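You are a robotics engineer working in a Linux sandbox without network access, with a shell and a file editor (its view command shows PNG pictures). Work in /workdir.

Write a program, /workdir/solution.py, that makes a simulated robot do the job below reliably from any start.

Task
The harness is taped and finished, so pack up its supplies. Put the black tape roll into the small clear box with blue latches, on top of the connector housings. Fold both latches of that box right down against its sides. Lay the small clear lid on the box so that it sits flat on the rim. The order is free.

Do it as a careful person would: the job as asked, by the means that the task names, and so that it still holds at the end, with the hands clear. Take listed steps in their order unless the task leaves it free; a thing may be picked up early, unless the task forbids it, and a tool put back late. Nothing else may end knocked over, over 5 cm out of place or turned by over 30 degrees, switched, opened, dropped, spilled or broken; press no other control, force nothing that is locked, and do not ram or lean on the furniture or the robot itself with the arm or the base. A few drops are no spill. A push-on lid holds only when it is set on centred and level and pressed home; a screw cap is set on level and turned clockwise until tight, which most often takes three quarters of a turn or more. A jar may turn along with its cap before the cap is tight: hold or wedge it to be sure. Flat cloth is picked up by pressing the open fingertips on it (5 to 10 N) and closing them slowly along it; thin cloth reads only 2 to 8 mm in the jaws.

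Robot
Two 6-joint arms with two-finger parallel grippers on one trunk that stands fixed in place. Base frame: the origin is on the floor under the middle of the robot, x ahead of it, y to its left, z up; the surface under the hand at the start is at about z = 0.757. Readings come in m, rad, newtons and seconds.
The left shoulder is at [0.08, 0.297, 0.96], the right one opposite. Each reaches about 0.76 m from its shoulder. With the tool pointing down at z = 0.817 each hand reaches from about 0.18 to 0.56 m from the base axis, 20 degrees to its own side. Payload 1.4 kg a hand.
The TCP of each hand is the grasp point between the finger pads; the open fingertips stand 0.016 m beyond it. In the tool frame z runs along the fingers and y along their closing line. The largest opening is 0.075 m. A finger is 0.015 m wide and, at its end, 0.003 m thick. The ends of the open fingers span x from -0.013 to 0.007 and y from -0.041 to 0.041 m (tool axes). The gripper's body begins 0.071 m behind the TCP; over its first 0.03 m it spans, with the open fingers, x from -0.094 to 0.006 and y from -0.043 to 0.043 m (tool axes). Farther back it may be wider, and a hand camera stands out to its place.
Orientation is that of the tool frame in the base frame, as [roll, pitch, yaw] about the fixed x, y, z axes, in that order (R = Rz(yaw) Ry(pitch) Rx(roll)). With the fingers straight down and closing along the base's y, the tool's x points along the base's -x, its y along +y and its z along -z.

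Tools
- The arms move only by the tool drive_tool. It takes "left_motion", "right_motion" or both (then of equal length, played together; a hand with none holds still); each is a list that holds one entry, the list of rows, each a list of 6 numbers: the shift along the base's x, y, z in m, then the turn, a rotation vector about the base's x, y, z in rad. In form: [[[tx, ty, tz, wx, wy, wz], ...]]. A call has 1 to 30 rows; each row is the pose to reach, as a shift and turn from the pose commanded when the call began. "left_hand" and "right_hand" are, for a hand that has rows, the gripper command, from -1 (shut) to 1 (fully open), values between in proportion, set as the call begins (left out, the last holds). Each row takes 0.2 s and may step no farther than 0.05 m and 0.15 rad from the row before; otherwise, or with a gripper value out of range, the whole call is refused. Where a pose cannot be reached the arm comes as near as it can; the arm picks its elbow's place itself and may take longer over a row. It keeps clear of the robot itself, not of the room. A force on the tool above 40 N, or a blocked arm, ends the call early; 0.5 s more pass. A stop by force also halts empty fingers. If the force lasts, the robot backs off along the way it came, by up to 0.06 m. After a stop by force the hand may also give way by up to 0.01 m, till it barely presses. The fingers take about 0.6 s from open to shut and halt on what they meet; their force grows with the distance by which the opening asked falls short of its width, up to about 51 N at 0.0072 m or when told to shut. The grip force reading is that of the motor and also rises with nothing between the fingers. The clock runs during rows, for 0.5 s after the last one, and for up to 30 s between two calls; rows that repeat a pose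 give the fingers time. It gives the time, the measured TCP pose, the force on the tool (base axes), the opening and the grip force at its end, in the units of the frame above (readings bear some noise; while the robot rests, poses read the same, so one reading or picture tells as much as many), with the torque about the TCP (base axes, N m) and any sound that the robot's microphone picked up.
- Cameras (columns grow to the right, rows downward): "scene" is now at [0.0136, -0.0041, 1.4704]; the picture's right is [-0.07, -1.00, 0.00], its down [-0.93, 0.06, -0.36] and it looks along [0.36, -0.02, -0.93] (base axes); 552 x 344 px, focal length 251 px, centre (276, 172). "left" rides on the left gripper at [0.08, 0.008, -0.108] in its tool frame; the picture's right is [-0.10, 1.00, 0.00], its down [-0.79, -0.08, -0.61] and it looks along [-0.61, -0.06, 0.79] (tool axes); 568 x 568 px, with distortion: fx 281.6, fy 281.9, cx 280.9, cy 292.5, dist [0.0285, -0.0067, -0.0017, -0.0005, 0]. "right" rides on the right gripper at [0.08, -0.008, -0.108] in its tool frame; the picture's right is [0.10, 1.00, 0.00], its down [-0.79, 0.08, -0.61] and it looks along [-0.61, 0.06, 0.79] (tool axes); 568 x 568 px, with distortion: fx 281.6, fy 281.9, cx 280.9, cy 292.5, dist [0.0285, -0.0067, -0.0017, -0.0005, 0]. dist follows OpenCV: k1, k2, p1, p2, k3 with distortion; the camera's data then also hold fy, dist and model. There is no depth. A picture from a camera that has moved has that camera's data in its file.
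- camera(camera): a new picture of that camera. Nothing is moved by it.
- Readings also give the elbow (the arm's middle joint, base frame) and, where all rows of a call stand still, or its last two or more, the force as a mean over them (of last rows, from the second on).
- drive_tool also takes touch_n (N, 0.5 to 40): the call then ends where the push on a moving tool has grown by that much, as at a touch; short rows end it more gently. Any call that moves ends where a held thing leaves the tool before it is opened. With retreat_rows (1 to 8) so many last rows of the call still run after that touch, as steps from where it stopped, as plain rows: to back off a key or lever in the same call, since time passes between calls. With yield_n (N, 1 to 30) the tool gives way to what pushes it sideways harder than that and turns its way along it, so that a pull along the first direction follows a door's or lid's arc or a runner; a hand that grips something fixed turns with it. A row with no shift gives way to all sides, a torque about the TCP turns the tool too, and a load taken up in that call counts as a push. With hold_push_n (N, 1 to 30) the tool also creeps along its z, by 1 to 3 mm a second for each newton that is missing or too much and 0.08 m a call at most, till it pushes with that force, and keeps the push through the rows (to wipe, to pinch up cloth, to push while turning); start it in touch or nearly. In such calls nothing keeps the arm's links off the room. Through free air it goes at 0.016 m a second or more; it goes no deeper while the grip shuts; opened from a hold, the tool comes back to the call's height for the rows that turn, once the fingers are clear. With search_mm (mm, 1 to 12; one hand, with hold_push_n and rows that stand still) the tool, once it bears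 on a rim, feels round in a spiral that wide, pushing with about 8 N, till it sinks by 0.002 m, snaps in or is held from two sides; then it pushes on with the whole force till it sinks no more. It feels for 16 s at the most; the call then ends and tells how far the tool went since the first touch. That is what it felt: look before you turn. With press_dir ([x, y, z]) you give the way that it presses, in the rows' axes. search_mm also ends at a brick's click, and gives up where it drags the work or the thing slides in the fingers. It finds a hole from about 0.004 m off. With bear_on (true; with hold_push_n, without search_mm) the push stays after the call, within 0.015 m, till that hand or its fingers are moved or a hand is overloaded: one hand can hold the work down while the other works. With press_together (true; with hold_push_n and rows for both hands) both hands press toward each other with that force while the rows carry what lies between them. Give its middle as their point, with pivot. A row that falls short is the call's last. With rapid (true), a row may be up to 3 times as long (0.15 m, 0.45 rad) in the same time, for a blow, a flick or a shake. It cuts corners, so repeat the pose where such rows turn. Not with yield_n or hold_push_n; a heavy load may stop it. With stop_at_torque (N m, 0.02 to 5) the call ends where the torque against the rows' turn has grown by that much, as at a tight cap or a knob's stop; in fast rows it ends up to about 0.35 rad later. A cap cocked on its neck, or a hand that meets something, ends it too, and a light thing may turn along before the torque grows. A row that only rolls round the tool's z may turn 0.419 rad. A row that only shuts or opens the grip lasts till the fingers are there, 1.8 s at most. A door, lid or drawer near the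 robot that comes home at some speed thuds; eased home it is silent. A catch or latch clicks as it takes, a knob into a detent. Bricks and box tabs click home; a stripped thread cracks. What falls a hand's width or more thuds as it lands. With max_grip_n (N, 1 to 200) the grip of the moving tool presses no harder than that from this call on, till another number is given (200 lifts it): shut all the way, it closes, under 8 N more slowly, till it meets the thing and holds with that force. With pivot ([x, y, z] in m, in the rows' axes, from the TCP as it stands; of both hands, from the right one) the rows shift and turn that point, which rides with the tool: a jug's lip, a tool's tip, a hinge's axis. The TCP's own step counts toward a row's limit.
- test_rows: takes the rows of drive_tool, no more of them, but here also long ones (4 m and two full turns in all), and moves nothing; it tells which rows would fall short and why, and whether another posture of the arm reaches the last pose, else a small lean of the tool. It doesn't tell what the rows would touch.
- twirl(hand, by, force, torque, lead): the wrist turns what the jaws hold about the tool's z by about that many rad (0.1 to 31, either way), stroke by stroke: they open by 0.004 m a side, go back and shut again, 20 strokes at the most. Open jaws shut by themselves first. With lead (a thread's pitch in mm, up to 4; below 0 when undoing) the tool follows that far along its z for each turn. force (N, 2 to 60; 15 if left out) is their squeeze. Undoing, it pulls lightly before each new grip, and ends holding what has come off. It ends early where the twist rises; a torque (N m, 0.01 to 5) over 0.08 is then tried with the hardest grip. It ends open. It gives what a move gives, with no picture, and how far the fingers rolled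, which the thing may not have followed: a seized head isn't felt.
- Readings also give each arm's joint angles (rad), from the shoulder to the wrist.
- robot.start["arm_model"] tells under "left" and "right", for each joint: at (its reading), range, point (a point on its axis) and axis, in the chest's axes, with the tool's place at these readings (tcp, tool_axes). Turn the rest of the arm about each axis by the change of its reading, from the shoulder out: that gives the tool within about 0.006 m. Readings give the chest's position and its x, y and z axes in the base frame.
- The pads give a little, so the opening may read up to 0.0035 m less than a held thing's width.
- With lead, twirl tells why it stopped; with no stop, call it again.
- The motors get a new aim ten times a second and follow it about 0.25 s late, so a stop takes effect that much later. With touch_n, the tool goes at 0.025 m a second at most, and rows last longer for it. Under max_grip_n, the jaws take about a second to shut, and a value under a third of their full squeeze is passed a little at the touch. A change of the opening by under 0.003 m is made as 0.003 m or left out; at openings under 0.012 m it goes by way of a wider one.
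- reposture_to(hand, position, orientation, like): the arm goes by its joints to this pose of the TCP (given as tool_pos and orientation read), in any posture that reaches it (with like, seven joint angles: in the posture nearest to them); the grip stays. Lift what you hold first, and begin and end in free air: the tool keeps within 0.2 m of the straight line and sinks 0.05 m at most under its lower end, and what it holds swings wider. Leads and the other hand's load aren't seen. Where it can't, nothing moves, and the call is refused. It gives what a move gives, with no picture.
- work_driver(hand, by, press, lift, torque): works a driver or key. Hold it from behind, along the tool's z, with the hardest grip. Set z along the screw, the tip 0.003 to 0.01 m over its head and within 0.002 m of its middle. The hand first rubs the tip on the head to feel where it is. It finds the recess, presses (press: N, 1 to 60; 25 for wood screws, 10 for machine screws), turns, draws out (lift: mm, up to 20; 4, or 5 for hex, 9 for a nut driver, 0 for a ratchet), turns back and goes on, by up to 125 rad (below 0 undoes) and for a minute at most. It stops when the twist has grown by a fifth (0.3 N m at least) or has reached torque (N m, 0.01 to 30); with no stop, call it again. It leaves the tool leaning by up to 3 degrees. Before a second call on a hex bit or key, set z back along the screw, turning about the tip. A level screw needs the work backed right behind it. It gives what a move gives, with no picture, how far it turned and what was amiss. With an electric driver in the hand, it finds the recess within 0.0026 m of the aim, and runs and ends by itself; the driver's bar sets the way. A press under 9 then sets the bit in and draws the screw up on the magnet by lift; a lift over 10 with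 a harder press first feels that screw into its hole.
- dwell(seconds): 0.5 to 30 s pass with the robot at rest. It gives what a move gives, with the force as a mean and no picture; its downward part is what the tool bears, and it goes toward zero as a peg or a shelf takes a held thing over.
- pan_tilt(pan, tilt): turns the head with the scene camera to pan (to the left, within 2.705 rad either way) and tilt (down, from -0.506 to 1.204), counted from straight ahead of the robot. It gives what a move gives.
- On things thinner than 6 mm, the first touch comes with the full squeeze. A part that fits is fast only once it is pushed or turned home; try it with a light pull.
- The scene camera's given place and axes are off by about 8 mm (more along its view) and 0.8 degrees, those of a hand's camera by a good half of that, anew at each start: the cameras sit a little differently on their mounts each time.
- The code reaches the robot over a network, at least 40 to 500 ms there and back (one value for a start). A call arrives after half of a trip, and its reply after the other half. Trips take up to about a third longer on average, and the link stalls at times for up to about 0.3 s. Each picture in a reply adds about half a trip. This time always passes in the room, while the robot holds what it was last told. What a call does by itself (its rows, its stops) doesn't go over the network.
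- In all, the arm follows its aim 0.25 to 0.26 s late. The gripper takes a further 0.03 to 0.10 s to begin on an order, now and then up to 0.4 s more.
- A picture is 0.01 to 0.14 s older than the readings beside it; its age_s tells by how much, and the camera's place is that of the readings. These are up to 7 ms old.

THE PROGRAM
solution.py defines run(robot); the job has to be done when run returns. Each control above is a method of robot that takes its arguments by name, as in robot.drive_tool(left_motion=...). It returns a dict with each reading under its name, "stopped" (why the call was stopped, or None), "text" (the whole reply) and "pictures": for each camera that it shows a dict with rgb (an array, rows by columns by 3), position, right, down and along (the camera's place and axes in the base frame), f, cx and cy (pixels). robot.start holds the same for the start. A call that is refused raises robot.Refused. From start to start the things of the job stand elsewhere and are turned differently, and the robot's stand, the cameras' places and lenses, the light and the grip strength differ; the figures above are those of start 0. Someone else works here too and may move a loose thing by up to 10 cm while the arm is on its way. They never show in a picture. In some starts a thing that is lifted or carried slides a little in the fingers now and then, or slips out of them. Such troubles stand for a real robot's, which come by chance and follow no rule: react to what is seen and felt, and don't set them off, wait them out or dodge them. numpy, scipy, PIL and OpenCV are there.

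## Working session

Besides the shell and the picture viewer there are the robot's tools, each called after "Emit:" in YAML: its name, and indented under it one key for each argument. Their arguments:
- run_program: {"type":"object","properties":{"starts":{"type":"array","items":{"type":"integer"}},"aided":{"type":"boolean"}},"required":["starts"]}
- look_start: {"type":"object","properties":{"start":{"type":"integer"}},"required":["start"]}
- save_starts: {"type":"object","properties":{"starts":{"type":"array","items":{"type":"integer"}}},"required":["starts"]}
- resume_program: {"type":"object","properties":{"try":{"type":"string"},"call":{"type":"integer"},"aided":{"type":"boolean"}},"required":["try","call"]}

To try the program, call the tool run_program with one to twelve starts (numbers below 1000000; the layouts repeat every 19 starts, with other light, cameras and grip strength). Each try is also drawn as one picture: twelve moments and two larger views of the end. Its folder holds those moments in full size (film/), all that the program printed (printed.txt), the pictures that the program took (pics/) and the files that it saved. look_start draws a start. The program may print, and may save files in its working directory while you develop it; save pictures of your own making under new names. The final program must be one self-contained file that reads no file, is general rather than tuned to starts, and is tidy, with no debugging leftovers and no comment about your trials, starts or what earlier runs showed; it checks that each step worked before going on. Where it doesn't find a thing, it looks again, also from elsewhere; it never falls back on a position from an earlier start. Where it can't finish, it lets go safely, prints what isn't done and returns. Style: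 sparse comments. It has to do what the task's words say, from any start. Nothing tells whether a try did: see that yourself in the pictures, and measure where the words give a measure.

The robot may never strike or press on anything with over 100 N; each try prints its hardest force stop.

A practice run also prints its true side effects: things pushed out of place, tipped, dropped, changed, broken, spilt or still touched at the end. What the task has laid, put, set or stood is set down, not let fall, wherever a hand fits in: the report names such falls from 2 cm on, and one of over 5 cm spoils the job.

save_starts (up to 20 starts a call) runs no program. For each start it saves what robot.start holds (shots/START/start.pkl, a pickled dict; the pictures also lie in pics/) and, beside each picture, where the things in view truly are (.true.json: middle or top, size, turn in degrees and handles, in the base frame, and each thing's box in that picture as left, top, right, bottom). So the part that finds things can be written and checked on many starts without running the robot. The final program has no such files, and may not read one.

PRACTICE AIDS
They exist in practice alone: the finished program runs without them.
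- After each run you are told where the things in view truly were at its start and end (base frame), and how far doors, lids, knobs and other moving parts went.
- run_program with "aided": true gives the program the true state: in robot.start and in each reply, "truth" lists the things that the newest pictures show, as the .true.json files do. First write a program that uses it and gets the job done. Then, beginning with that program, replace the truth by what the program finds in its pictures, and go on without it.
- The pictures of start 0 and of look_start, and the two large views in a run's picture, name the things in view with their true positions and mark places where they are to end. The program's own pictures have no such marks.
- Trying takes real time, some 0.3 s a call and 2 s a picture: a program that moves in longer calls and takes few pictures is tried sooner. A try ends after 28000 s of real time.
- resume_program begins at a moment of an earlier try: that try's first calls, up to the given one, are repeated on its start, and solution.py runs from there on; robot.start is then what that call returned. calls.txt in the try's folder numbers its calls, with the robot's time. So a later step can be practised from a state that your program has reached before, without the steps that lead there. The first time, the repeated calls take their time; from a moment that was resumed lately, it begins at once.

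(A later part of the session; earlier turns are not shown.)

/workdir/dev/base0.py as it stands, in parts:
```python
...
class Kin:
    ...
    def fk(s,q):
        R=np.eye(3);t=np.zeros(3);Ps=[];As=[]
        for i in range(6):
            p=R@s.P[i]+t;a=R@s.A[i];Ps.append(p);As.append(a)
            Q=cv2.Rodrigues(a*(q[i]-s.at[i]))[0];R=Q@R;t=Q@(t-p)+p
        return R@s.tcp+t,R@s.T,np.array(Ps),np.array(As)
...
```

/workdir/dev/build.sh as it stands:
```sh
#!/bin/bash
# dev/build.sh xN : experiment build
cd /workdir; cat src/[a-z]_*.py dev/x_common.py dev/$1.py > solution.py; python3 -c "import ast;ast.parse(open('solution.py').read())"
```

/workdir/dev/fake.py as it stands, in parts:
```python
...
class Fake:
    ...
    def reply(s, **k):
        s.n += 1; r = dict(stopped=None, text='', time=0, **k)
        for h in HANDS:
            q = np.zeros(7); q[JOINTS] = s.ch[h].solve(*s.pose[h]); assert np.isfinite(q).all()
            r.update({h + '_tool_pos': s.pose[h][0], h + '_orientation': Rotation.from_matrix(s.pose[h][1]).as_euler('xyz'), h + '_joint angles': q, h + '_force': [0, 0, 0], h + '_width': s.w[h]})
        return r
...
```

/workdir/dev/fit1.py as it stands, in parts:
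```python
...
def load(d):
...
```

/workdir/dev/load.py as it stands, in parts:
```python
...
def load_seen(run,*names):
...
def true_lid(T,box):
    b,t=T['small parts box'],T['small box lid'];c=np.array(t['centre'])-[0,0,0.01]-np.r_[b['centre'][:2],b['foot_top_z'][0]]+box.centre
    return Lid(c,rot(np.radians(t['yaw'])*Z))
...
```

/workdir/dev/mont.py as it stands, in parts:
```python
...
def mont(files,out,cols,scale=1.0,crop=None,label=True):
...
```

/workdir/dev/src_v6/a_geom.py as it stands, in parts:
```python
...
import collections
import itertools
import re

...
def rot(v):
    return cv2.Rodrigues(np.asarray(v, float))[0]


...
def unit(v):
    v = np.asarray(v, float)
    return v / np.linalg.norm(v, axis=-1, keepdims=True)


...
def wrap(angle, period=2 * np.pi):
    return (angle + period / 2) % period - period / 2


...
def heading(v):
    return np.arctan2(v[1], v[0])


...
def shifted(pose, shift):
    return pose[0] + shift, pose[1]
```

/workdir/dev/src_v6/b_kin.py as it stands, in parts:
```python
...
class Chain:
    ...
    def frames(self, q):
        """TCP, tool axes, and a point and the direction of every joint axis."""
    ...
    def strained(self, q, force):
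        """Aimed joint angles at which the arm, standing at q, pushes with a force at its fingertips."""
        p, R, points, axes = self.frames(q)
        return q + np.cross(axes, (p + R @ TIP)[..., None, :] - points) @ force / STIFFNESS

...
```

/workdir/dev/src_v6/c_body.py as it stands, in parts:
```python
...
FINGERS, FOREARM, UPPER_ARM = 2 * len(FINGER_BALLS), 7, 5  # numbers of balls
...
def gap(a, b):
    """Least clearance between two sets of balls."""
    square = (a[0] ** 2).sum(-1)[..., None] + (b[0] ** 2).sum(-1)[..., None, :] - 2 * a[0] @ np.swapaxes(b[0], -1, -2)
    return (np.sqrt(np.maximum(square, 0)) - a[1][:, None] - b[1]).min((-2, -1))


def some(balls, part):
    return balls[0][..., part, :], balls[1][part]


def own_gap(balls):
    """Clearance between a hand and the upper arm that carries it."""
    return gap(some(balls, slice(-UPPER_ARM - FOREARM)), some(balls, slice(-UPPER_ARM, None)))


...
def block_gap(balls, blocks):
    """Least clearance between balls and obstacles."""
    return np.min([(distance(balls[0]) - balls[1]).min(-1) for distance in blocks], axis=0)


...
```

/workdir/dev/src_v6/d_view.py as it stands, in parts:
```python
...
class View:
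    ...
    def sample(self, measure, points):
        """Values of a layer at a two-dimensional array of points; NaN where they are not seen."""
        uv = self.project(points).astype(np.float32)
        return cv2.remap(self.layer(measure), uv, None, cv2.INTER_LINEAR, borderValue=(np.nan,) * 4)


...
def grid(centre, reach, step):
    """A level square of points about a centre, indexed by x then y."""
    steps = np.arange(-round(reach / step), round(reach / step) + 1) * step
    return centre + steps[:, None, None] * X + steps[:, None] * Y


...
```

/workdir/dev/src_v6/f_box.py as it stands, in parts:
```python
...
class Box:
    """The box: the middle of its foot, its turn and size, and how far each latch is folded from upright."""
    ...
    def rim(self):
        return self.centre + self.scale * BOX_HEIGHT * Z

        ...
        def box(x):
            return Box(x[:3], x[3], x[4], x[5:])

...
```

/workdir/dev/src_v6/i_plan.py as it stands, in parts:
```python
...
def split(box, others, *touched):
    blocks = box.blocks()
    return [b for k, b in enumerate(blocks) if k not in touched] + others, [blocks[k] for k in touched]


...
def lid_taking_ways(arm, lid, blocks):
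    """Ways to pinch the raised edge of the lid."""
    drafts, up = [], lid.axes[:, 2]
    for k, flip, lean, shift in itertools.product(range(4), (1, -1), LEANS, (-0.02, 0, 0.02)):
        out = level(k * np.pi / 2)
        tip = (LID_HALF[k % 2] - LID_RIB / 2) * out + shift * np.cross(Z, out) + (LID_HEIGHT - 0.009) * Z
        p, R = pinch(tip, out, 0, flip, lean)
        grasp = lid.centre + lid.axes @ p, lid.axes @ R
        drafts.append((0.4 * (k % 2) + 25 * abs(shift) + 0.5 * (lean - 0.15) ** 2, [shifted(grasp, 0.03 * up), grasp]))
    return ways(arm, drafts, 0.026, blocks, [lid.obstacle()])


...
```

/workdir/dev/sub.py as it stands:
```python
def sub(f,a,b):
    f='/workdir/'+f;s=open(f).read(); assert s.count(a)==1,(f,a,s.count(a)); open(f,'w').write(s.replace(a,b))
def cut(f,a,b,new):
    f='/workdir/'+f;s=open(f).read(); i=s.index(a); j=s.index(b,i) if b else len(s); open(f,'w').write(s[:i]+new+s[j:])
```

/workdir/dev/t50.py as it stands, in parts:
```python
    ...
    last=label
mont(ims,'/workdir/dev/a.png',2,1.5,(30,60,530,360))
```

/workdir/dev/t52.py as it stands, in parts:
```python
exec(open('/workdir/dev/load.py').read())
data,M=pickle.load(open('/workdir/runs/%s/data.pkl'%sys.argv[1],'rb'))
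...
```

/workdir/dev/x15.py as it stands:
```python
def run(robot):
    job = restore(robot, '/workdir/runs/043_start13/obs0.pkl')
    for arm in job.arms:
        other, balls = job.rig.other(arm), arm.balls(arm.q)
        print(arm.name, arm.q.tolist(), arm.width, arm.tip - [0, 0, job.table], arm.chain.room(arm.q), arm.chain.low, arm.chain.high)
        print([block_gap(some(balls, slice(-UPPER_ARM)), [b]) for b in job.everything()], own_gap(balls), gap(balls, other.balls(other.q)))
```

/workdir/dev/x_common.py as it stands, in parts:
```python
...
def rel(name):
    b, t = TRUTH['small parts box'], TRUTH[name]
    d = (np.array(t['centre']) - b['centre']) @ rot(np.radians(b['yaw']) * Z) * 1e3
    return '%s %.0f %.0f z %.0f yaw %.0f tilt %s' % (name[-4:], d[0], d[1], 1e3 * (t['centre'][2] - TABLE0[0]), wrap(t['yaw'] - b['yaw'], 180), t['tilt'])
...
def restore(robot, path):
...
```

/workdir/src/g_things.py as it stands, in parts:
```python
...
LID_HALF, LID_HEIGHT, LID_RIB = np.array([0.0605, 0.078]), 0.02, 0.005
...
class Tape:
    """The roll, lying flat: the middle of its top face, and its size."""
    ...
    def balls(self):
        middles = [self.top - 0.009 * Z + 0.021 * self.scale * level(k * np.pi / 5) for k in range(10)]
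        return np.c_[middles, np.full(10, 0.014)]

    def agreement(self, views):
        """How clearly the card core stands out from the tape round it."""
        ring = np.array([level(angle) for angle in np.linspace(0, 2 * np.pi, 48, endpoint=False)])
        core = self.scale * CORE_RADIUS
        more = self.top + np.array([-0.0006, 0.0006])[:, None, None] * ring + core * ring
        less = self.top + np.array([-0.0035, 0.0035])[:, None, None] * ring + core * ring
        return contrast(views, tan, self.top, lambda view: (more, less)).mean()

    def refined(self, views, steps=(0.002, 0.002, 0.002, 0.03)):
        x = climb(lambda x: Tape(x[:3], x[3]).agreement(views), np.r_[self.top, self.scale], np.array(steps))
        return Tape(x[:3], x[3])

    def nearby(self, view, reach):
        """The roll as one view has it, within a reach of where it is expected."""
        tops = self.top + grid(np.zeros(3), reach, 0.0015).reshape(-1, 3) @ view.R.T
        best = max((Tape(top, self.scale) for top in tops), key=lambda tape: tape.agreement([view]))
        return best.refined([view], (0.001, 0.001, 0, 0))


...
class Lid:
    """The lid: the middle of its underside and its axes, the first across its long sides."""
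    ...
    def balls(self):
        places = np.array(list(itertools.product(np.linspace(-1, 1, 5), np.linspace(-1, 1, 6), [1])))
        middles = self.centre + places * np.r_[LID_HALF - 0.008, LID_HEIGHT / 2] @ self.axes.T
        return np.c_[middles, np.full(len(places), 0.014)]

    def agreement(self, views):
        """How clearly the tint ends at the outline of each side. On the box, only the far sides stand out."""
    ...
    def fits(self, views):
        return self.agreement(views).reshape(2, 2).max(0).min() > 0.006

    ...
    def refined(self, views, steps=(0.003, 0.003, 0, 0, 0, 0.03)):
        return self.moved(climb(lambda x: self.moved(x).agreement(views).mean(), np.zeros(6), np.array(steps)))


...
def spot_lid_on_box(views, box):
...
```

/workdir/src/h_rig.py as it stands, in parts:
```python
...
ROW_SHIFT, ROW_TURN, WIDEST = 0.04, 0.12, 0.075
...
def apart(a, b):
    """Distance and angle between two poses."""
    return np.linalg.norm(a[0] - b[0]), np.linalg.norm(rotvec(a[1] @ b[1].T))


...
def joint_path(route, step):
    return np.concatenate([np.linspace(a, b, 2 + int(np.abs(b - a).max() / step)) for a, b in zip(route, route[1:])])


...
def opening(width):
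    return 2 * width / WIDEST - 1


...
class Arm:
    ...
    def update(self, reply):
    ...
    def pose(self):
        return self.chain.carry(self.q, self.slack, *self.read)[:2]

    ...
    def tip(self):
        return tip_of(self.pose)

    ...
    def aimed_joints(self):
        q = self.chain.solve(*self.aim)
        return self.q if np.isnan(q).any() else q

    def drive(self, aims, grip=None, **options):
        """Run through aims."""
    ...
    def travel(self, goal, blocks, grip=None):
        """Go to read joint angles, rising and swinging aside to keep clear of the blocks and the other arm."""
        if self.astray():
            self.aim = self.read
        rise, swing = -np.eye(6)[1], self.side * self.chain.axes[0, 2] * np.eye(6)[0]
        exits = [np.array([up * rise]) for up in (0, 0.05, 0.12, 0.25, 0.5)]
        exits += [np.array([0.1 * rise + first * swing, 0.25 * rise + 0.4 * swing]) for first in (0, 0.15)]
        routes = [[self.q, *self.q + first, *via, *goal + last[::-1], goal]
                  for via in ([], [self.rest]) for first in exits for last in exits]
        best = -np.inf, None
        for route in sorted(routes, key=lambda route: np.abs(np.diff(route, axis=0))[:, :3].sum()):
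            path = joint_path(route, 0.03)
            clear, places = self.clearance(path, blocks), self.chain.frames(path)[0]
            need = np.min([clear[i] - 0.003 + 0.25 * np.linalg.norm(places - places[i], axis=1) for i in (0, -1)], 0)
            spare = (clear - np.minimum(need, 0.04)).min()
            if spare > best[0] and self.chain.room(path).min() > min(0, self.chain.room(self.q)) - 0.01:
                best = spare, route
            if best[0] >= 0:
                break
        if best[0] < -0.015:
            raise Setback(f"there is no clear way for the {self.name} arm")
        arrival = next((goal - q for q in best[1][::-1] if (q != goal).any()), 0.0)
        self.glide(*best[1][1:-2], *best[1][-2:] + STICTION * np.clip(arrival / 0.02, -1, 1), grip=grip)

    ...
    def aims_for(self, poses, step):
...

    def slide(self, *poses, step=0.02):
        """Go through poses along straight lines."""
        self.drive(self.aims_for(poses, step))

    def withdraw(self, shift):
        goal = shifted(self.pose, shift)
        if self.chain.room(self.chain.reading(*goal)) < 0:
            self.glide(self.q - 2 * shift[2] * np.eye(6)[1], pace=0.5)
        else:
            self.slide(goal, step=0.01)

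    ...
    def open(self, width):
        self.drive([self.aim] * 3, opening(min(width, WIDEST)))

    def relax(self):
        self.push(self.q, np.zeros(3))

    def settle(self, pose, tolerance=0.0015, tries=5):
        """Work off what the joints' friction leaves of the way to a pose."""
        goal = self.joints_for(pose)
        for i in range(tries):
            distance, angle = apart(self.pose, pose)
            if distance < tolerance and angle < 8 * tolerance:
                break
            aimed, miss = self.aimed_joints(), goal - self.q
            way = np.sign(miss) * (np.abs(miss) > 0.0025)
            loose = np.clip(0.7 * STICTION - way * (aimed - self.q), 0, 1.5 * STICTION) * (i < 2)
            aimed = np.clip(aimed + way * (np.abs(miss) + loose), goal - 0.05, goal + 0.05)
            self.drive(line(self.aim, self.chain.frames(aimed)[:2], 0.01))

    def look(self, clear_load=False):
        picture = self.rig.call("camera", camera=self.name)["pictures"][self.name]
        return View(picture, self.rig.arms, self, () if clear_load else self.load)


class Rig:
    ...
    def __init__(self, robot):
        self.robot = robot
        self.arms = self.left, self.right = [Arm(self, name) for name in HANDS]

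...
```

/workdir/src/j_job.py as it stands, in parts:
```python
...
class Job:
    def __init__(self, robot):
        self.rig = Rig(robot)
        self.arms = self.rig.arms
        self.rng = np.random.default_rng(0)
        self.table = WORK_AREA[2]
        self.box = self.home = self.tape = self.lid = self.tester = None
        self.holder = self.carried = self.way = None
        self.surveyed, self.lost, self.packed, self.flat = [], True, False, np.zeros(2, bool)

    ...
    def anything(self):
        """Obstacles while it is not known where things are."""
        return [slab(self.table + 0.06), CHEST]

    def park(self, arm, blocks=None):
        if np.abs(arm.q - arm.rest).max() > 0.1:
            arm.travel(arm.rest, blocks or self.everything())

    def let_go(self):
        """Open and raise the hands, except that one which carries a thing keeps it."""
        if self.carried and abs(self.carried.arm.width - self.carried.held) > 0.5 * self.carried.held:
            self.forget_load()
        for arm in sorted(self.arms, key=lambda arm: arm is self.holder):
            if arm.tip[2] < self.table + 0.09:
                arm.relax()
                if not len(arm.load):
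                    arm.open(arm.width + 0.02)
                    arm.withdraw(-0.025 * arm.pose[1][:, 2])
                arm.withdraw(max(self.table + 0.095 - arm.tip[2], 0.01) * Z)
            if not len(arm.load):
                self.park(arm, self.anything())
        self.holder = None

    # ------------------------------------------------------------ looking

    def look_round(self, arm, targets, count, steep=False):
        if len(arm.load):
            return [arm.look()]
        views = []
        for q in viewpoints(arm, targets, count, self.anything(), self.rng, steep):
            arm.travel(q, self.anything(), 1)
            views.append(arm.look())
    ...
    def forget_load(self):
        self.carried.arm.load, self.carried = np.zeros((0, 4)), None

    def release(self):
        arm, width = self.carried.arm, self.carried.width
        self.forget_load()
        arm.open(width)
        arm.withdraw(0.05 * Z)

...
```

```bash
cd /workdir && cat dev/fake.py; cat dev/dry.py | head -50
```

```text
"""Kinematic stand-in for the robot, to catch programming errors offline."""
class Fake:
    class Refused(Exception): pass
    def __init__(s, start):
        s.start = pickle.load(open(f'/workdir/shots/{start}/start.pkl', 'rb')); s.n = 0; s.rows = 0
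        s.ch = {h: Chain(s.start['arm_model'][h], np.array(s.start['chest position'])) for h in HANDS}
        s.pose = {h: (np.array(s.start[h + '_tool_pos']), Rotation.from_euler('xyz', s.start[h + '_orientation']).as_matrix()) for h in HANDS}
        s.w = {h: 0.075 for h in HANDS}
    def reply(s, **k):
        s.n += 1; r = dict(stopped=None, text='', time=0, **k)
        for h in HANDS:
            q = np.zeros(7); q[JOINTS] = s.ch[h].solve(*s.pose[h]); assert np.isfinite(q).all()
            r.update({h + '_tool_pos': s.pose[h][0], h + '_orientation': Rotation.from_matrix(s.pose[h][1]).as_euler('xyz'), h + '_joint angles': q, h + '_force': [0, 0, 0], h + '_width': s.w[h]})
        return r
    def drive_tool(s, **k):
        for h in HANDS:
            if h + '_motion' in k:
                rows = np.array(k[h + '_motion'][0]); assert 1 <= len(rows) <= 30; s.rows += len(rows)
                last = np.zeros(6)
                for row in rows:
                    assert np.linalg.norm(row[:3] - last[:3]) <= 0.05 and np.linalg.norm(rotvec(rot(row[3:]) @ rot(last[3:]).T)) <= 0.15, (row, last); last = row
                s.pose[h] = s.pose[h][0] + last[:3], rot(last[3:]) @ s.pose[h][1]
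                if h + '_hand' in k: assert -1 <= k[h + '_hand'] <= 1; s.w[h] = max((k[h + '_hand'] + 1) / 2 * 0.075, 0.0025)
        return s.reply()
    def camera(s, camera): return s.reply(pictures={camera: s.start['pictures'][camera]})
    def pan_tilt(s, **k): return s.reply()
import sys
exec(open('/workdir/solution.py').read()); exec(open('/workdir/dev/fake.py').read())
LOG=snapshot=lambda *a,**k:None
_travel=Arm.travel;_glide=Arm.glide
def travel(s,goal,blocks,grip=None):
    def glide(*g,**k):
        path=joint_path([s.q,*g],0.03);c=s.clearance(path,blocks);OUT.append('%s%.0f'%(s.name[0],c.min()*1e3)) if c.min()<0.006 else 0;_glide(s,*g,**k)
    s.glide=glide
    try:_travel(s,goal,blocks,grip)
    finally: del s.glide
Arm.travel=travel
_go=Job.go_to
def go(s,way): OUT.append('%s:%s%.1f'%(sys._getframe(2).f_code.co_name[:5],way.arm.name[0],way.cost));_go(s,way)
Job.go_to=go
def shut(s,f):
    n=sys._getframe(1).f_code.co_name
    s.width=s.rig.robot.w[s.name]=dict(take_box=0.0025,tilt_latch=0.008,squeeze_latch=0.0127).get(n) or np.mean(sys._getframe(1).f_locals['widths'])
Arm.shut=shut
_res=resume;keep=Box.refined,Box.fits,Tape.refined,Tape.agreement,spot_tape,Lid.refined
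def resume(r):
    global spot_tape
    Box.refined,Box.fits,Tape.refined,Tape.agreement,spot_tape,Lid.refined=keep
    j=_res(r);Box.refined=Tape.refined=Lid.refined=lambda s,*a:s;Box.fits=Tape.agreement=lambda *a:1;spot_tape=lambda v,m,r:Tape(m);return j
for s in map(int,sys.argv[1:]):
    r=Fake(s); r.S=s; D=pickle.load(open(f'/workdir/cal/{s}.pkl','rb'));OUT=[]
    for h,a in zip(HANDS,D['arms']): r.pose[h]=a[1]
    r.start.update(r.reply()); t=time.time()
    run(r); print(*OUT,'calls',r.n,'%.0fs'%(time.time()-t))
```

```bash
cd /workdir && export OMP_NUM_THREADS=1 OPENBLAS_NUM_THREADS=1; cat > dev/t53.py <<'E'
exec(open('/workdir/dev/load.py').read()); exec(open('/workdir/dev/fake.py').read())
np.set_printoptions(precision=2)
r=Fake(13);job=restore(r,'/workdir/runs/043_start13/obs0.pkl')
for arm,q,w in zip(job.arms,([1.112, 0.693, 2.068, -0.468, 2.806, -0.609],[0.552, 1.218, 0.801, 0.396, 1.077, -0.269]),(0.0465,0.0027)):
    r.pose[arm.name]=arm.aim=arm.chain.frames(np.array(q))[:2];r.w[arm.name]=w
for arm in job.arms:arm.update(r.reply())
L,R=job.arms;R.aim=R.chain.frames(R.chain.strained(R.q,-12*Z))[:2]
print(L.rest)
for route in ([L.q,L.rest],[L.q,L.q-0.25*np.eye(6)[1],L.rest]):
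    path=joint_path(route,0.1);b=L.balls(path)
    for x in ([block_gap(some(b, slice(-UPPER_ARM)), [k]) for k in job.anything()]+[own_gap(b),gap(b,R.balls(R.q)),gap(b,R.balls(R.aimed_joints()))]):print((x*1e3).round()[:14])
for arm in job.arms:
    try: arm.travel(arm.rest,job.anything());print(arm.name,'ok')
    except Setback as e:print(e)
E
python3 dev/t53.py
```

```text
[-0.89  0.04  1.7   1.4   1.57 -0.39]
[ 9. 12. 15. 17. 21. 24. 28. 32. 37. 43. 49. 56. 64. 72.]
[ 16.  47.  78. 107. 135. 158. 167. 173. 176. 176. 173. 168. 162. 154.]
[136. 137. 138. 139. 140. 141. 142. 143. 143. 144. 145. 146. 147. 146.]
[ 21.  26.  24.   8.   3.  -3.  15.  42.  66.  99. 136. 173. 211. 247.]
[  3.   7.   0. -11.  -3.  17.  37.  70. 109. 148. 184. 221. 256. 291.]
[  9.  38.  61.  85.  85.  92.  99. 103. 101. 100.  99.  98.  97.  97.]
[ 16.  35.  57.  77.  77. 100. 122. 142. 158. 170. 179. 185. 187. 187.]
[136. 136. 136. 136. 136. 137. 138. 139. 140. 141. 142. 143. 143. 144.]
[ 21.  -3. -17. -14. -14.  -1.  -4.  -5.   2.  24.  48.  59.  86. 119.]
[  3. -17. -22. -10. -10. -12. -16.  -4.   8.  36.  67. 103. 140. 175.]
there is no clear way for the left arm
right ok
```

```bash
cd /workdir && grep SNAP runs/043_start16/log.txt; awk 'NR>275 && NR<325 && /camera/' runs/043_start16/calls.txt
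```

```text
SNAPSHOT obs0 after 64 calls
SNAPSHOT obs1 after 219 calls
SNAPSHOT obs2 after 272 calls
SNAPSHOT obs3 after 325 calls
SNAPSHOT obs4 after 348 calls
SNAPSHOT obs5 after 392 calls
SNAPSHOT obs6 after 415 calls
283 516.1 s camera
286 521.5 s camera
294 529.0 s camera
299 534.0 s camera
305 547.8 s camera
307 550.4 s camera
310 556.8 s camera
312 558.8 s camera
315 569.9 s camera
317 571.5 s camera
320 579.8 s camera
322 581.4 s camera
```

```bash
cd /workdir && cat > dev/x15.py <<'E'


def run(robot):
    job = restore(robot, '/workdir/runs/043_start16/obs2.pkl')
    arm = job.rig.left; arm.look(); print(rel('small box lid'), arm.tip - job.box.centre, (arm.tip - job.box.centre) @ rot(np.radians(-96) * Z), arm.width, arm.force)
E
bash dev/build.sh x15
```

```text
(no output)
```

Emit:
resume_program:
  try: "043_start16"
  call: 300
  aided: true

```text
start 16: the program ran to its end; ended at 536 s after 1 calls; force stops 0; side effects: small lid is still touched; picture: runs/047_start16/film.png
truly, at the start (base frame, m): left latch of the small parts box middle [0.499, 0.181, 0.832], turned to 180.0 degrees (shut 0.0, open 180.0); right latch of the small parts box middle [0.486, 0.055, 0.832], turned to 180.0 degrees (shut 0.0, open 180.0); insulating tape middle [0.518, -0.238, 0.778], turned 71.0 degrees; small parts box middle [0.492, 0.118, 0.796], turned -96.0 degrees; small box lid middle [0.381, -0.135, 0.778], turned 80.0 degrees; small box rim top [0.492, 0.118, 0.823], turned -96.0 degrees; connector housing middle [0.444, 0.092, 0.777], turned -168.0 degrees; connector housing middle [0.474, 0.089, 0.777], turned 3.0 degrees; connector housing middle [0.447, 0.123, 0.777], turned 171.0 degrees; connector housing middle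 [0.477, 0.12, 0.777], turned -77.0 degrees; connector housing middle [0.504, 0.086, 0.777], turned 13.0 degrees; connector housing middle [0.45, 0.153, 0.777], turned -95.0 degrees; connector housing middle [0.507, 0.116, 0.777], turned -96.0 degrees; connector housing middle [0.48, 0.15, 0.777], turned 153.0 degrees; connector housing middle [0.535, 0.083, 0.777], turned -119.0 degrees; connector housing middle [0.51, 0.147, 0.777], turned 62.0 degrees
truly, at the end (base frame, m): left latch of the small parts box middle [0.508, 0.183, 0.803], turned to -0.0 degrees (shut 0.0, open 180.0); right latch of the small parts box middle [0.494, 0.053, 0.803], turned to 0.0 degrees (shut 0.0, open 180.0); insulating tape middle [0.5, 0.116, 0.792], turned 70.0 degrees; small parts box middle [0.501, 0.118, 0.796], turned -96.0 degrees; small box lid middle [0.499, 0.109, 0.833], turned 84.0 degrees; small box rim top [0.501, 0.118, 0.823], turned -96.0 degrees; connector housing middle [0.487, 0.147, 0.777], turned 151.0 degrees; connector housing middle [0.518, 0.145, 0.777], turned 63.0 degrees; connector housing middle [0.456, 0.15, 0.777], turned -95.0 degrees; connector housing middle [0.547, 0.141, 0.777], turned 21.0 degrees; connector housing middle [0.484, 0.119, 0.777], turned -78.0 degrees; connector housing middle [0.514, 0.115, 0.777], turned -95.0 degrees; connector housing middle [0.454, 0.122, 0.777], turned 171.0 degrees; connector housing middle [0.544, 0.111, 0.777], turned -25.0 degrees; 6-way harness connector middle [0.571, 0.219, 0.773], turned -130.0 degrees; connector housing middle [0.481, 0.087, 0.777], turned 3.0 degrees
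truly, parts that move: left latch of the small parts box turns from 0 (shut) to 180 (open) degrees: 180 at the start, -0 to 180 on the way, -0 at the end; right latch of the small parts box turns from 0 (shut) to 180 (open) degrees: 180 at the start, -0 to 180 on the way, 0 at the end
 lid 9 -1 z 65 yaw 0 tilt 0 [0.0062 0.0561 0.0581] [-0.0565  0.0003  0.0581] 0.0262 [ 1.7 -1.5  0.9]
```

```bash
cd /workdir && export OMP_NUM_THREADS=1 OPENBLAS_NUM_THREADS=1; head -20 src/a_geom.py; cat > dev/e6.py <<'E'
exec(open('/workdir/dev/sub.py').read())
import re
cut('src/j_job.py','    def let_go(self):','    # ------------------------------------------------------------ looking','''    def clear_away(self, arm):
        if arm.tip[2] < self.table + 0.085:
            arm.relax()
            if not len(arm.load):
                arm.open(arm.width + 0.02)
                arm.withdraw(-0.025 * arm.pose[1][:, 2])
            arm.withdraw(max(self.table + 0.095 - arm.tip[2], 0.01) * Z)
        if not len(arm.load):
            self.park(arm, self.anything())

    def let_go(self):
        """Open, raise and park the hands, except that one which carries a thing keeps it."""
        if self.carried and abs(self.carried.arm.width - self.carried.held) > 0.5 * self.carried.held:
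            self.forget_load()
        for arm in 2 * sorted(self.arms, key=lambda arm: arm is self.holder):
            with contextlib.suppress(Setback):  # the other arm may have to make room first
                self.clear_away(arm)
        self.holder = None

''')
sub('src/a_geom.py','import itertools\n','import contextlib\nimport itertools\n')
sub('src/h_rig.py','''        best = -np.inf, None
        for route in sorted(routes, key=lambda route: np.abs(np.diff(route, axis=0))[:, :3].sum()):
''','''        routes.sort(key=lambda route: np.abs(np.diff(route, axis=0))[:, :3].sum())
        detours = [[self.q, self.q + first, self.q + first + 0.2 * rise, goal + last + 0.2 * rise, goal]
                   for first, last in self.rig.rng.normal(0, [[0.15], [0.05]], (100, 2, 6))]
        best = -np.inf, None
        for i, route in enumerate(routes + detours, 1):
''')
sub('src/h_rig.py','''            need = np.min([clear[i] - 0.003 + 0.25 * np.linalg.norm(places - places[i], axis=1) for i in (0, -1)], 0)''',
'''            need = np.min([clear[k] - 0.003 + 0.25 * np.linalg.norm(places - places[k], axis=1) for k in (0, -1)], 0)''')
sub('src/h_rig.py','''            if best[0] >= 0:''','''            if best[0] >= (0 if i < len(routes) else -0.01):''')
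sub('src/h_rig.py','''        self.robot = robot
''','''        self.robot, self.rng = robot, np.random.default_rng(0)
''')
sub('src/j_job.py','''        self.arms = self.rig.arms
        self.rng = np.random.default_rng(0)
''','''        self.arms, self.rng = self.rig.arms, self.rig.rng
''')
sub('src/h_rig.py','''    def slide(self, *poses, step=0.02):
        """Go through poses along straight lines."""
        self.drive(self.aims_for(poses, step))
''','''    def slide(self, *poses, step=0.02, grip=None):
        """Go through poses along straight lines."""
        self.drive(self.aims_for(poses, step), grip)
''')
sub('src/h_rig.py','''    def settle(self, pose, tolerance=0.0015, tries=5):''','''    def settle(self, pose, tolerance):''')
sub('src/h_rig.py','''        for i in range(tries):
            distance, angle = apart(self.pose, pose)
            if distance < tolerance and angle < 8 * tolerance:''','''        for i in range(6):
            distance, angle = apart(self.pose, pose)
            if max(distance, angle / 8) < tolerance * (1 + 0.1 * i * i):''')
s=open('/workdir/src/j_job.py').read();s=re.sub(r'(arm\.settle\(.*, 0\.0\d+), \d\)',r'\1)',s);open('/workdir/src/j_job.py','w').write(s)
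sub('src/j_job.py','''        arm.open(width)
        arm.withdraw(0.05 * Z)''','''        arm.relax()
        arm.slide(shifted(arm.pose, 0.004 * Z), step=ROW_SHIFT, grip=opening(width))  # rising, the tips drag nothing
        arm.open(width)
        arm.withdraw(0.05 * Z)''')
sub('src/i_plan.py','(LID_HEIGHT - 0.009) * Z','LID_HEIGHT / 2 * Z')
E
python3 dev/e6.py; grep -n "settle(" src/*.py; cat > dev/t49.py <<'E'
exec(open('/workdir/dev/load.py').read())
for run in sorted(glob.glob('/workdir/runs/038_*')+glob.glob('/workdir/runs/04[23]_*')):
  run=run.split('/')[-1];k=0
  for label,v,T,O,D in load_seen(run,*['obs%d'%n for n in range(1,16)]):
    if label=='tape':
        c=np.array(T['insulating tape']['centre'])+D['off']+[0,0,0.009]
        if c[2]-D['job']['table']>0.028: continue
        t=Tape(c,O['tape'].scale);t0=time.time();n=t.nearby(v,0.012)
        sight=unit(n.top-v.t)
        ds=np.arange(-0.02,0.021,0.002)
        sc=[Tape(n.top+d*sight,t.scale).refined([v],(0.0005,0.0005,0,0)) for d in ds];a=[s.agreement([v]) for s in sc]
        b=sc[np.argmax(a)]
        print(run,'scale %.3f true %.3f'%(t.scale,T['insulating tape']['size'][0]/0.06),'sight z %.2f'%sight[2],((n.top-c)*1e3).round(),round(n.agreement([v]),3),'3d',((b.top-c)*1e3).round(),round(max(a),3),'depth',round(ds[np.argmax(a)]*1e3))
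E
python3 dev/t49.py
```

```text
"""Pack the tape roll into the clear box, fold its latches down and lay the lid on it."""
import collections
import itertools
import re

import cv2
import numpy as np
from scipy import ndimage, optimize, sparse
from scipy.spatial.transform import Rotation

HANDS = ("left", "right")
JOINTS = [0, 1, 3, 4, 5, 6]
X, Y, Z = np.eye(3)
DOWN = np.diag([-1.0, 1.0, -1.0])
WORK_AREA = np.array([0.5, 0.0, 0.757])  # middle of the table top within reach


# ---------------------------------------------------------------- geometry

def rot(v):
src/h_rig.py:193:    def settle(self, pose, tolerance):
src/j_job.py:136:        way.arm.settle(poses[0], 0.003)
src/j_job.py:144:        arm.settle(poses[1], 0.002)
src/j_job.py:197:        arm.settle(arc[0], 0.002)
src/j_job.py:218:        arm.settle(first, 0.002)
src/j_job.py:245:            arm.settle(bite, 0.002)
src/j_job.py:259:        arm.settle(above_lip, 0.0015)
src/j_job.py:300:        arm.settle(over, 0.002)
src/j_job.py:302:        arm.settle(between(over, grasp, 0.45), 0.002)
src/j_job.py:304:        arm.settle(grasp, 0.0015)
src/j_job.py:377:        arm.settle(shifted(down, 0.005 * Z), 0.001)
src/j_job.py:380:        arm.settle(shifted(down, (arm.pose[0] - down[0]) * Z), 0.001)
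038_start2 scale 0.973 true 0.967 sight z -0.57 [0. 1. 0.] 0.297 3d [0. 1. 0.] 0.297 depth 0
038_start4 scale 0.979 true 0.983 sight z -0.62 [-0.  1.  0.] 0.308 3d [ 3. -0. -2.] 0.329 depth 4
038_start4 scale 0.991 true 0.983 sight z -0.68 [ 1. -0.  0.] 0.3 3d [ 3. -2. -3.] 0.31 depth 4
038_start5 scale 0.949 true 0.950 sight z -0.55 [-1. -1. -1.] 0.286 3d [ 1. -0. -2.] 0.289 depth 2
038_start6 scale 1.021 true 1.017 sight z -0.76 [ 0. -0.  1.] 0.373 3d [ 2. -0. -0.] 0.374 depth 2
038_start7 scale 0.966 true 0.967 sight z -0.58 [-0. -1.  0.] 0.344 3d [ 1. -2. -1.] 0.346 depth 2
042_start10 scale 1.039 true 1.033 sight z -0.45 [-2.  0. -3.] 0.208 3d [-0.  2. -4.] 0.213 depth 2
042_start11 scale 1.025 true 1.033 sight z -0.68 [-1.  0. -1.] 0.336 3d [ 1. -0. -3.] 0.34 depth 2
042_start12 scale 1.089 true 1.083 sight z -0.51 [1. 2. 7.] 0.141 3d [9. 5. 2.] 0.195 depth 10
042_start12 scale 1.089 true 1.083 sight z -0.50 [ 3.  5. 10.] 0.149 3d [11.  5.  5.] 0.209 depth 10
042_start12 scale 1.089 true 1.083 sight z -0.42 [-0.  0. -3.] 0.144 3d [ 5.  2. -5.] 0.163 depth 6
042_start3 scale 1.031 true 1.033 sight z -0.46 [ 0. -0. -1.] 0.253 3d [ 2. -1. -2.] 0.256 depth 2
042_start8 scale 0.958 true 0.950 sight z -0.43 [-1.  2. -2.] 0.22 3d [ 1.  3. -3.] 0.224 depth 2
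042_start8 scale 0.958 true 0.950 sight z -0.43 [-2. -0. -0.] 0.215 3d [-1.  3. -2.] 0.226 depth 4
042_start9 scale 1.030 true 1.050 sight z -0.70 [-1. -0. -1.] 0.282 3d [-1. -0. -1.] 0.282 depth 0
043_start0 scale 0.995 true 0.983 sight z -0.52 [ 0. -1.  0.] 0.241 3d [ 2.  1. -2.] 0.259 depth 4
043_start1 scale 0.974 true 0.983 sight z -0.26 [-2.  1.  3.] 0.133 3d [ 7. -0.  0.] 0.171 depth 10
043_start1 scale 0.957 true 0.983 sight z -0.35 [8. 7. 5.] 0.21 3d [13.  4.  3.] 0.231 depth 6
043_start1 scale 0.967 true 0.983 sight z -0.25 [2. 2. 2.] 0.167 3d [ 5. -0.  1.] 0.172 depth 4
043_start14 scale 1.064 true 1.067 sight z -0.40 [ 1. -1. -3.] 0.246 3d [ 1. -1. -3.] 0.246 depth 0
043_start15 scale 1.057 true 1.050 sight z -0.43 [-1. -0. -2.] 0.263 3d [ 0.  1. -2.] 0.27 depth 2
043_start16 scale 1.085 true 1.083 sight z -0.42 [-3.  1. -0.] 0.254 3d [-3.  1. -0.] 0.255 depth 0
043_start17 scale 1.033 true 1.033 sight z -0.69 [ 2. -1.  1.] 0.358 3d [ 3.  0. -0.] 0.363 depth 2
043_start18 scale 1.053 true 1.050 sight z -0.78 [ 1. -1.  0.] 0.302 3d [ 1. -1.  0.] 0.302 depth 0
043_start8 scale 0.956 true 0.950 sight z -0.56 [-0.  2. -2.] 0.281 3d [ 1.  2. -3.] 0.285 depth 2
```

```bash
cd /workdir && export OMP_NUM_THREADS=1 OPENBLAS_NUM_THREADS=1; cat > dev/e6.py <<'E'
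exec(open('/workdir/dev/sub.py').read())
sub('src/g_things.py','''best.refined([view], (0.001, 0.001, 0, 0))''','''best.refined([view], (0.002, 0.002, 0.002, 0))''')
E
python3 dev/e6.py; python3 dev/t49.py | cut -d' ' -f1,9-; cat > dev/mk_onbox.py <<'E'
exec(open('/workdir/dev/load.py').read())
out=[]
for run in sorted(glob.glob('/workdir/runs/03[38]_*')+glob.glob('/workdir/runs/04[23]_*')+sum([glob.glob('/workdir/runs/%s_*'%a) for a in sys.argv[1:]],[])):
  run=run.split('/')[-1];k=0
  for n in range(1,24):
    f=f'/workdir/runs/{run}/obs{n}.pkl'
    if not os.path.exists(f): continue
    D=pickle.load(open(f,'rb'));T=D['truth'];l,b=T['small box lid'],T['small parts box']
    if abs(l['centre'][2]-b['foot_top_z'][1]-0.01)<0.003 and l['tilt']<3:
        k+=1
        if k<=4: out.append((run,n))
pickle.dump(out,open('/workdir/dev/onbox.pkl','wb'));print(len(out))
E
python3 dev/mk_onbox.py
```

```text
038_start2 [ 1.  1. -1.] 0.298 3d [ 1.  1. -1.] 0.298 depth 0
038_start4 [ 2. -0. -2.] 0.331 3d [ 2. -0. -2.] 0.331 depth 0
038_start4 [ 3. -2. -2.] 0.31 3d [ 3. -2. -2.] 0.311 depth 0
038_start5 [ 1. -1. -2.] 0.289 3d [ 1. -1. -2.] 0.289 depth 0
038_start6 [ 1. -0.  0.] 0.375 3d [ 1. -0.  0.] 0.375 depth 0
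038_start7 [ 1. -2. -1.] 0.346 3d [ 1. -2. -1.] 0.346 depth 0
042_start10 [-0.  2. -4.] 0.213 3d [-0.  2. -4.] 0.213 depth 0
042_start11 [ 1. -0. -3.] 0.34 3d [ 1. -0. -3.] 0.34 depth 0
042_start12 [9. 5. 2.] 0.195 3d [9. 5. 2.] 0.195 depth 0
042_start12 [11.  5.  4.] 0.21 3d [11.  5.  4.] 0.21 depth 0
042_start12 [ 5.  2. -6.] 0.163 3d [ 5.  2. -6.] 0.163 depth 0
042_start3 [ 1. -1. -2.] 0.256 3d [ 1. -1. -2.] 0.256 depth 0
042_start8 [ 1.  3. -3.] 0.224 3d [ 1.  3. -3.] 0.224 depth 0
042_start8 [-1.  3. -2.] 0.227 3d [-1.  3. -2.] 0.227 depth 0
042_start9 [-2. -1. -1.] 0.283 3d [-2. -1. -1.] 0.283 depth 0
043_start0 [ 2.  2. -2.] 0.259 3d [ 2.  2. -2.] 0.259 depth 0
043_start1 [ 7. -0.  0.] 0.171 3d [ 7. -0.  0.] 0.171 depth 0
043_start1 [13.  4.  3.] 0.231 3d [13.  4.  3.] 0.231 depth 0
043_start1 [4. 0. 1.] 0.172 3d [4. 0. 1.] 0.172 depth 0
043_start14 [ 1. -1. -3.] 0.245 3d [ 1. -1. -3.] 0.245 depth 0
043_start15 [ 1.  1. -3.] 0.27 3d [ 0.  1. -3.] 0.27 depth 0
043_start16 [-2.  1. -0.] 0.254 3d [-2.  1. -0.] 0.254 depth 0
043_start17 [ 3.  0. -0.] 0.363 3d [ 3.  0. -0.] 0.363 depth 0
043_start18 [ 1. -1. -0.] 0.302 3d [ 1. -1. -0.] 0.302 depth 0
043_start8 [ 1.  2. -3.] 0.285 3d [ 1.  2. -3.] 0.285 depth 0
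80
```

```bash
cd /workdir && export OMP_NUM_THREADS=1 OPENBLAS_NUM_THREADS=1; cat >> dev/load.py <<'E'
def onbox(sel=slice(None)):
    L=pickle.load(open('/workdir/dev/onbox.pkl','rb'))
    for i in (range(len(L))[sel] if isinstance(sel,slice) else sel):
        run,n=L[i]
        S=[s for s in load_seen(run,'obs%d'%n) if s[0]=='obs']
        V=[s[1] for s in S];T=S[-1][2];D=S[0][4]
        box=Box(None,0);box.__dict__.update(D['job']['box'][1])
        tl=true_lid(T,box);tl.on_box=True;tl.centre[2]=box.rim()[2]
        tl.axes=rot((box.yaw+wrap(np.radians(T['small box lid']['yaw']-T['small parts box']['yaw']),np.pi))*Z)
        yield '%d %s/%d'%(i,run[1:3]+'_'+run[9:],n),V,box,tl,D
def lid_err(l,tl): return np.r_[((l.centre-tl.centre)@tl.axes)[:2]*1e3,np.degrees(wrap(heading(l.axes[:,0])-heading(tl.axes[:,0]),np.pi))]
E
cat > dev/t54.py <<'E'
exec(open('/workdir/dev/load.py').read())
E=[]
for name,V,box,tl,D in onbox():
    l=spot_lid_on_box(V,box).refined(V);e=lid_err(l,tl);E.append(e)
    if np.abs(e).max()>3.5 or not l.fits(V): print(name,len(V),'true',lid_err(tl,Lid(box.rim(),rot(box.yaw*Z))).round(),(tl.agreement(V)*1e3).round(),'err',e,(l.agreement(V)*1e3).round(),l.fits(V))
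print(np.median(np.abs(E),0))
E
time python3 dev/t54.py
```

```text
1 33_0/5 12 true [-2. -1. -1.] [ 15. -15.  25.  14.] err [  1.9 -26.7   1.4] [12. 13. 19. -0.] True
3 33_0/7 12 true [-0. 27. -1.] [11.  0. 27. 12.] err [14.8 -1.1  1.6] [ 1.  0. 34. 15.] True
4 33_1/8 4 true [1. 1. 0.] [17. 24.  1.  8.] err [-8.  -1.4 -1.6] [58. 28.  1.  9.] True
6 33_1/10 4 true [1. 1. 0.] [ 1. 20.  2. 10.] err [-10.6  -1.5  -0.3] [49. 27. -1. 12.] True
8 38_2/4 8 true [-1.  1.  0.] [-4. -1. 26.  9.] err [8.2 1.8 0.3] [ 2.  0. 29.  9.] True
11 38_2/7 8 true [17. -7. -2.] [ 5. -5. 34.  7.] err [  0.3 -16.3  -0.8] [ 4.  3. 31.  0.] False
14 38_4/7 8 true [10. -4.  2.] [ 5. 47. 14.  4.] err [-15.8   0.   -1. ] [22. 37.  0.  4.] True
18 38_5/5 8 true [19.  3.  1.] [ 7. 11. 15.  2.] err [ 0.4 -4.3 -3.3] [ 5. 11. 22.  4.] True
23 38_6/9 8 true [15.  1.  6.] [ 6. 16.  7. 13.] err [-8.2 -0.9 -6.1] [-2. 12. 33.  9.] True
30 42_10/5 8 true [  4. -14.  -1.] [ 17. -11.  27.  13.] err [-0.3 -8.7  0.4] [18. 17. 25. -1.] True
32 42_11/4 8 true [-1.  0.  0.] [-1. 11. 15.  7.] err [7.9 1.  1. ] [-1.  9. 30.  8.] True
41 42_3/8 8 true [1. 1. 0.] [26. 15.  4.  5.] err [-8.8 -1.1  0.2] [39. 17.  0.  2.] True
43 42_3/10 8 true [  6. -12.   2.] [ 2. 14.  6.  2.] err [-9.  -1.8 -8.3] [20. 10.  1.  2.] True
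52 43_1/9 8 true [ 2.  2. -1.] [ 7. 16.  6.  4.] err [-5.4 -2.3  0.1] [32. 16.  5.  7.] True
53 43_1/10 8 true [ 2.  2. -1.] [ 8. 24. 12.  7.] err [-5.8  0.1  3.4] [31. 23.  3.  7.] True
59 43_14/10 8 true [15.  1.  1.] [ 5. 17. 13. 10.] err [-4.5 -0.2 -1.2] [ 6. 23. 24.  9.] True
61 43_15/4 8 true [-1. -0. -1.] [ 5. 23.  8.  2.] err [ 7.4 -0.4  0.2] [ 0. 23. 23.  1.] True
64 43_16/3 8 true [-9.  1.  0.] [ 8. 43. 10. 14.] err [ 5.  -1.2 -0.2] [ 7. 60. 14. 10.] True
67 43_16/6 8 true [-12.  -2.   0.] [-0.  0. 13. -3.] err [  2.6 -14.9   2. ] [-2. 49. 23.  9.] True
68 43_17/3 8 true [-1.  2.  0.] [-1.  0. 25. 12.] err [  0.7 -25.3   1.2] [-2. 16. 20. -0.] True
70 43_17/5 8 true [-12. -16.  -1.] [ 3. -8. 19. 14.] err [ 1.6 10.1  1.1] [ 5.  9. 24. -0.] True
76 43_8/4 8 true [ 1. -1.  0.] [ 6. 19.  6.  5.] err [-4.4 -1.   2.5] [20. 17.  2.  4.] True
78 43_8/6 8 true [-13.  -1.   5.] [ 7. 17.  4.  3.] err [ 4.9  0.  -0.8] [ 9. 17.  6.  3.] True
[0.9 0.9 0.5]
real	1m38.862s
user	1m37.194s
sys	0m1.027s
```

```bash
cd /workdir && export OMP_NUM_THREADS=1 OPENBLAS_NUM_THREADS=1; cat > dev/t55.py <<'E'
exec(open('/workdir/dev/load.py').read())
ims=[]
for name,V,box,tl,D in onbox(list(map(int,sys.argv[1:]))):
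    P=box.rim()+0.02*Z+grid(np.zeros(3),0.12,0.0008)@rot(box.yaw*Z).T
    L=sorted(V,key=lambda v:-np.isfinite(v.sample(relative,P)).mean()/np.linalg.norm(v.t-box.rim())**2)[:5]
    for v in L:
        im=np.clip(np.nan_to_num(v.sample(relative,P)-0.45)*330,0,255).astype(np.uint8)[...,::-1].copy()
        for c in ([1,1],[1,-1],[-1,1],[-1,-1]):
            u=((tl.centre+tl.axes[:,:2]@(LID_HALF*c)-box.rim())@rot(box.yaw*Z)+0.12)/0.0008
            cv2.circle(im,(int(round(u[1])),int(round(u[0]))),1,(0,0,255),-1)
        cv2.putText(im,name+' '+str(((v.t-box.rim())@rot(box.yaw*Z)*100).round()),(2,10),0,0.35,(0,255,255))
        ims.append(im)
    ims+=[ims[-1]*0]*(5-len(L))
mont(ims,'/workdir/dev/a.png',5,1.15)
E
python3 dev/t55.py 8 41 68 76
```

```text
(no output)
```

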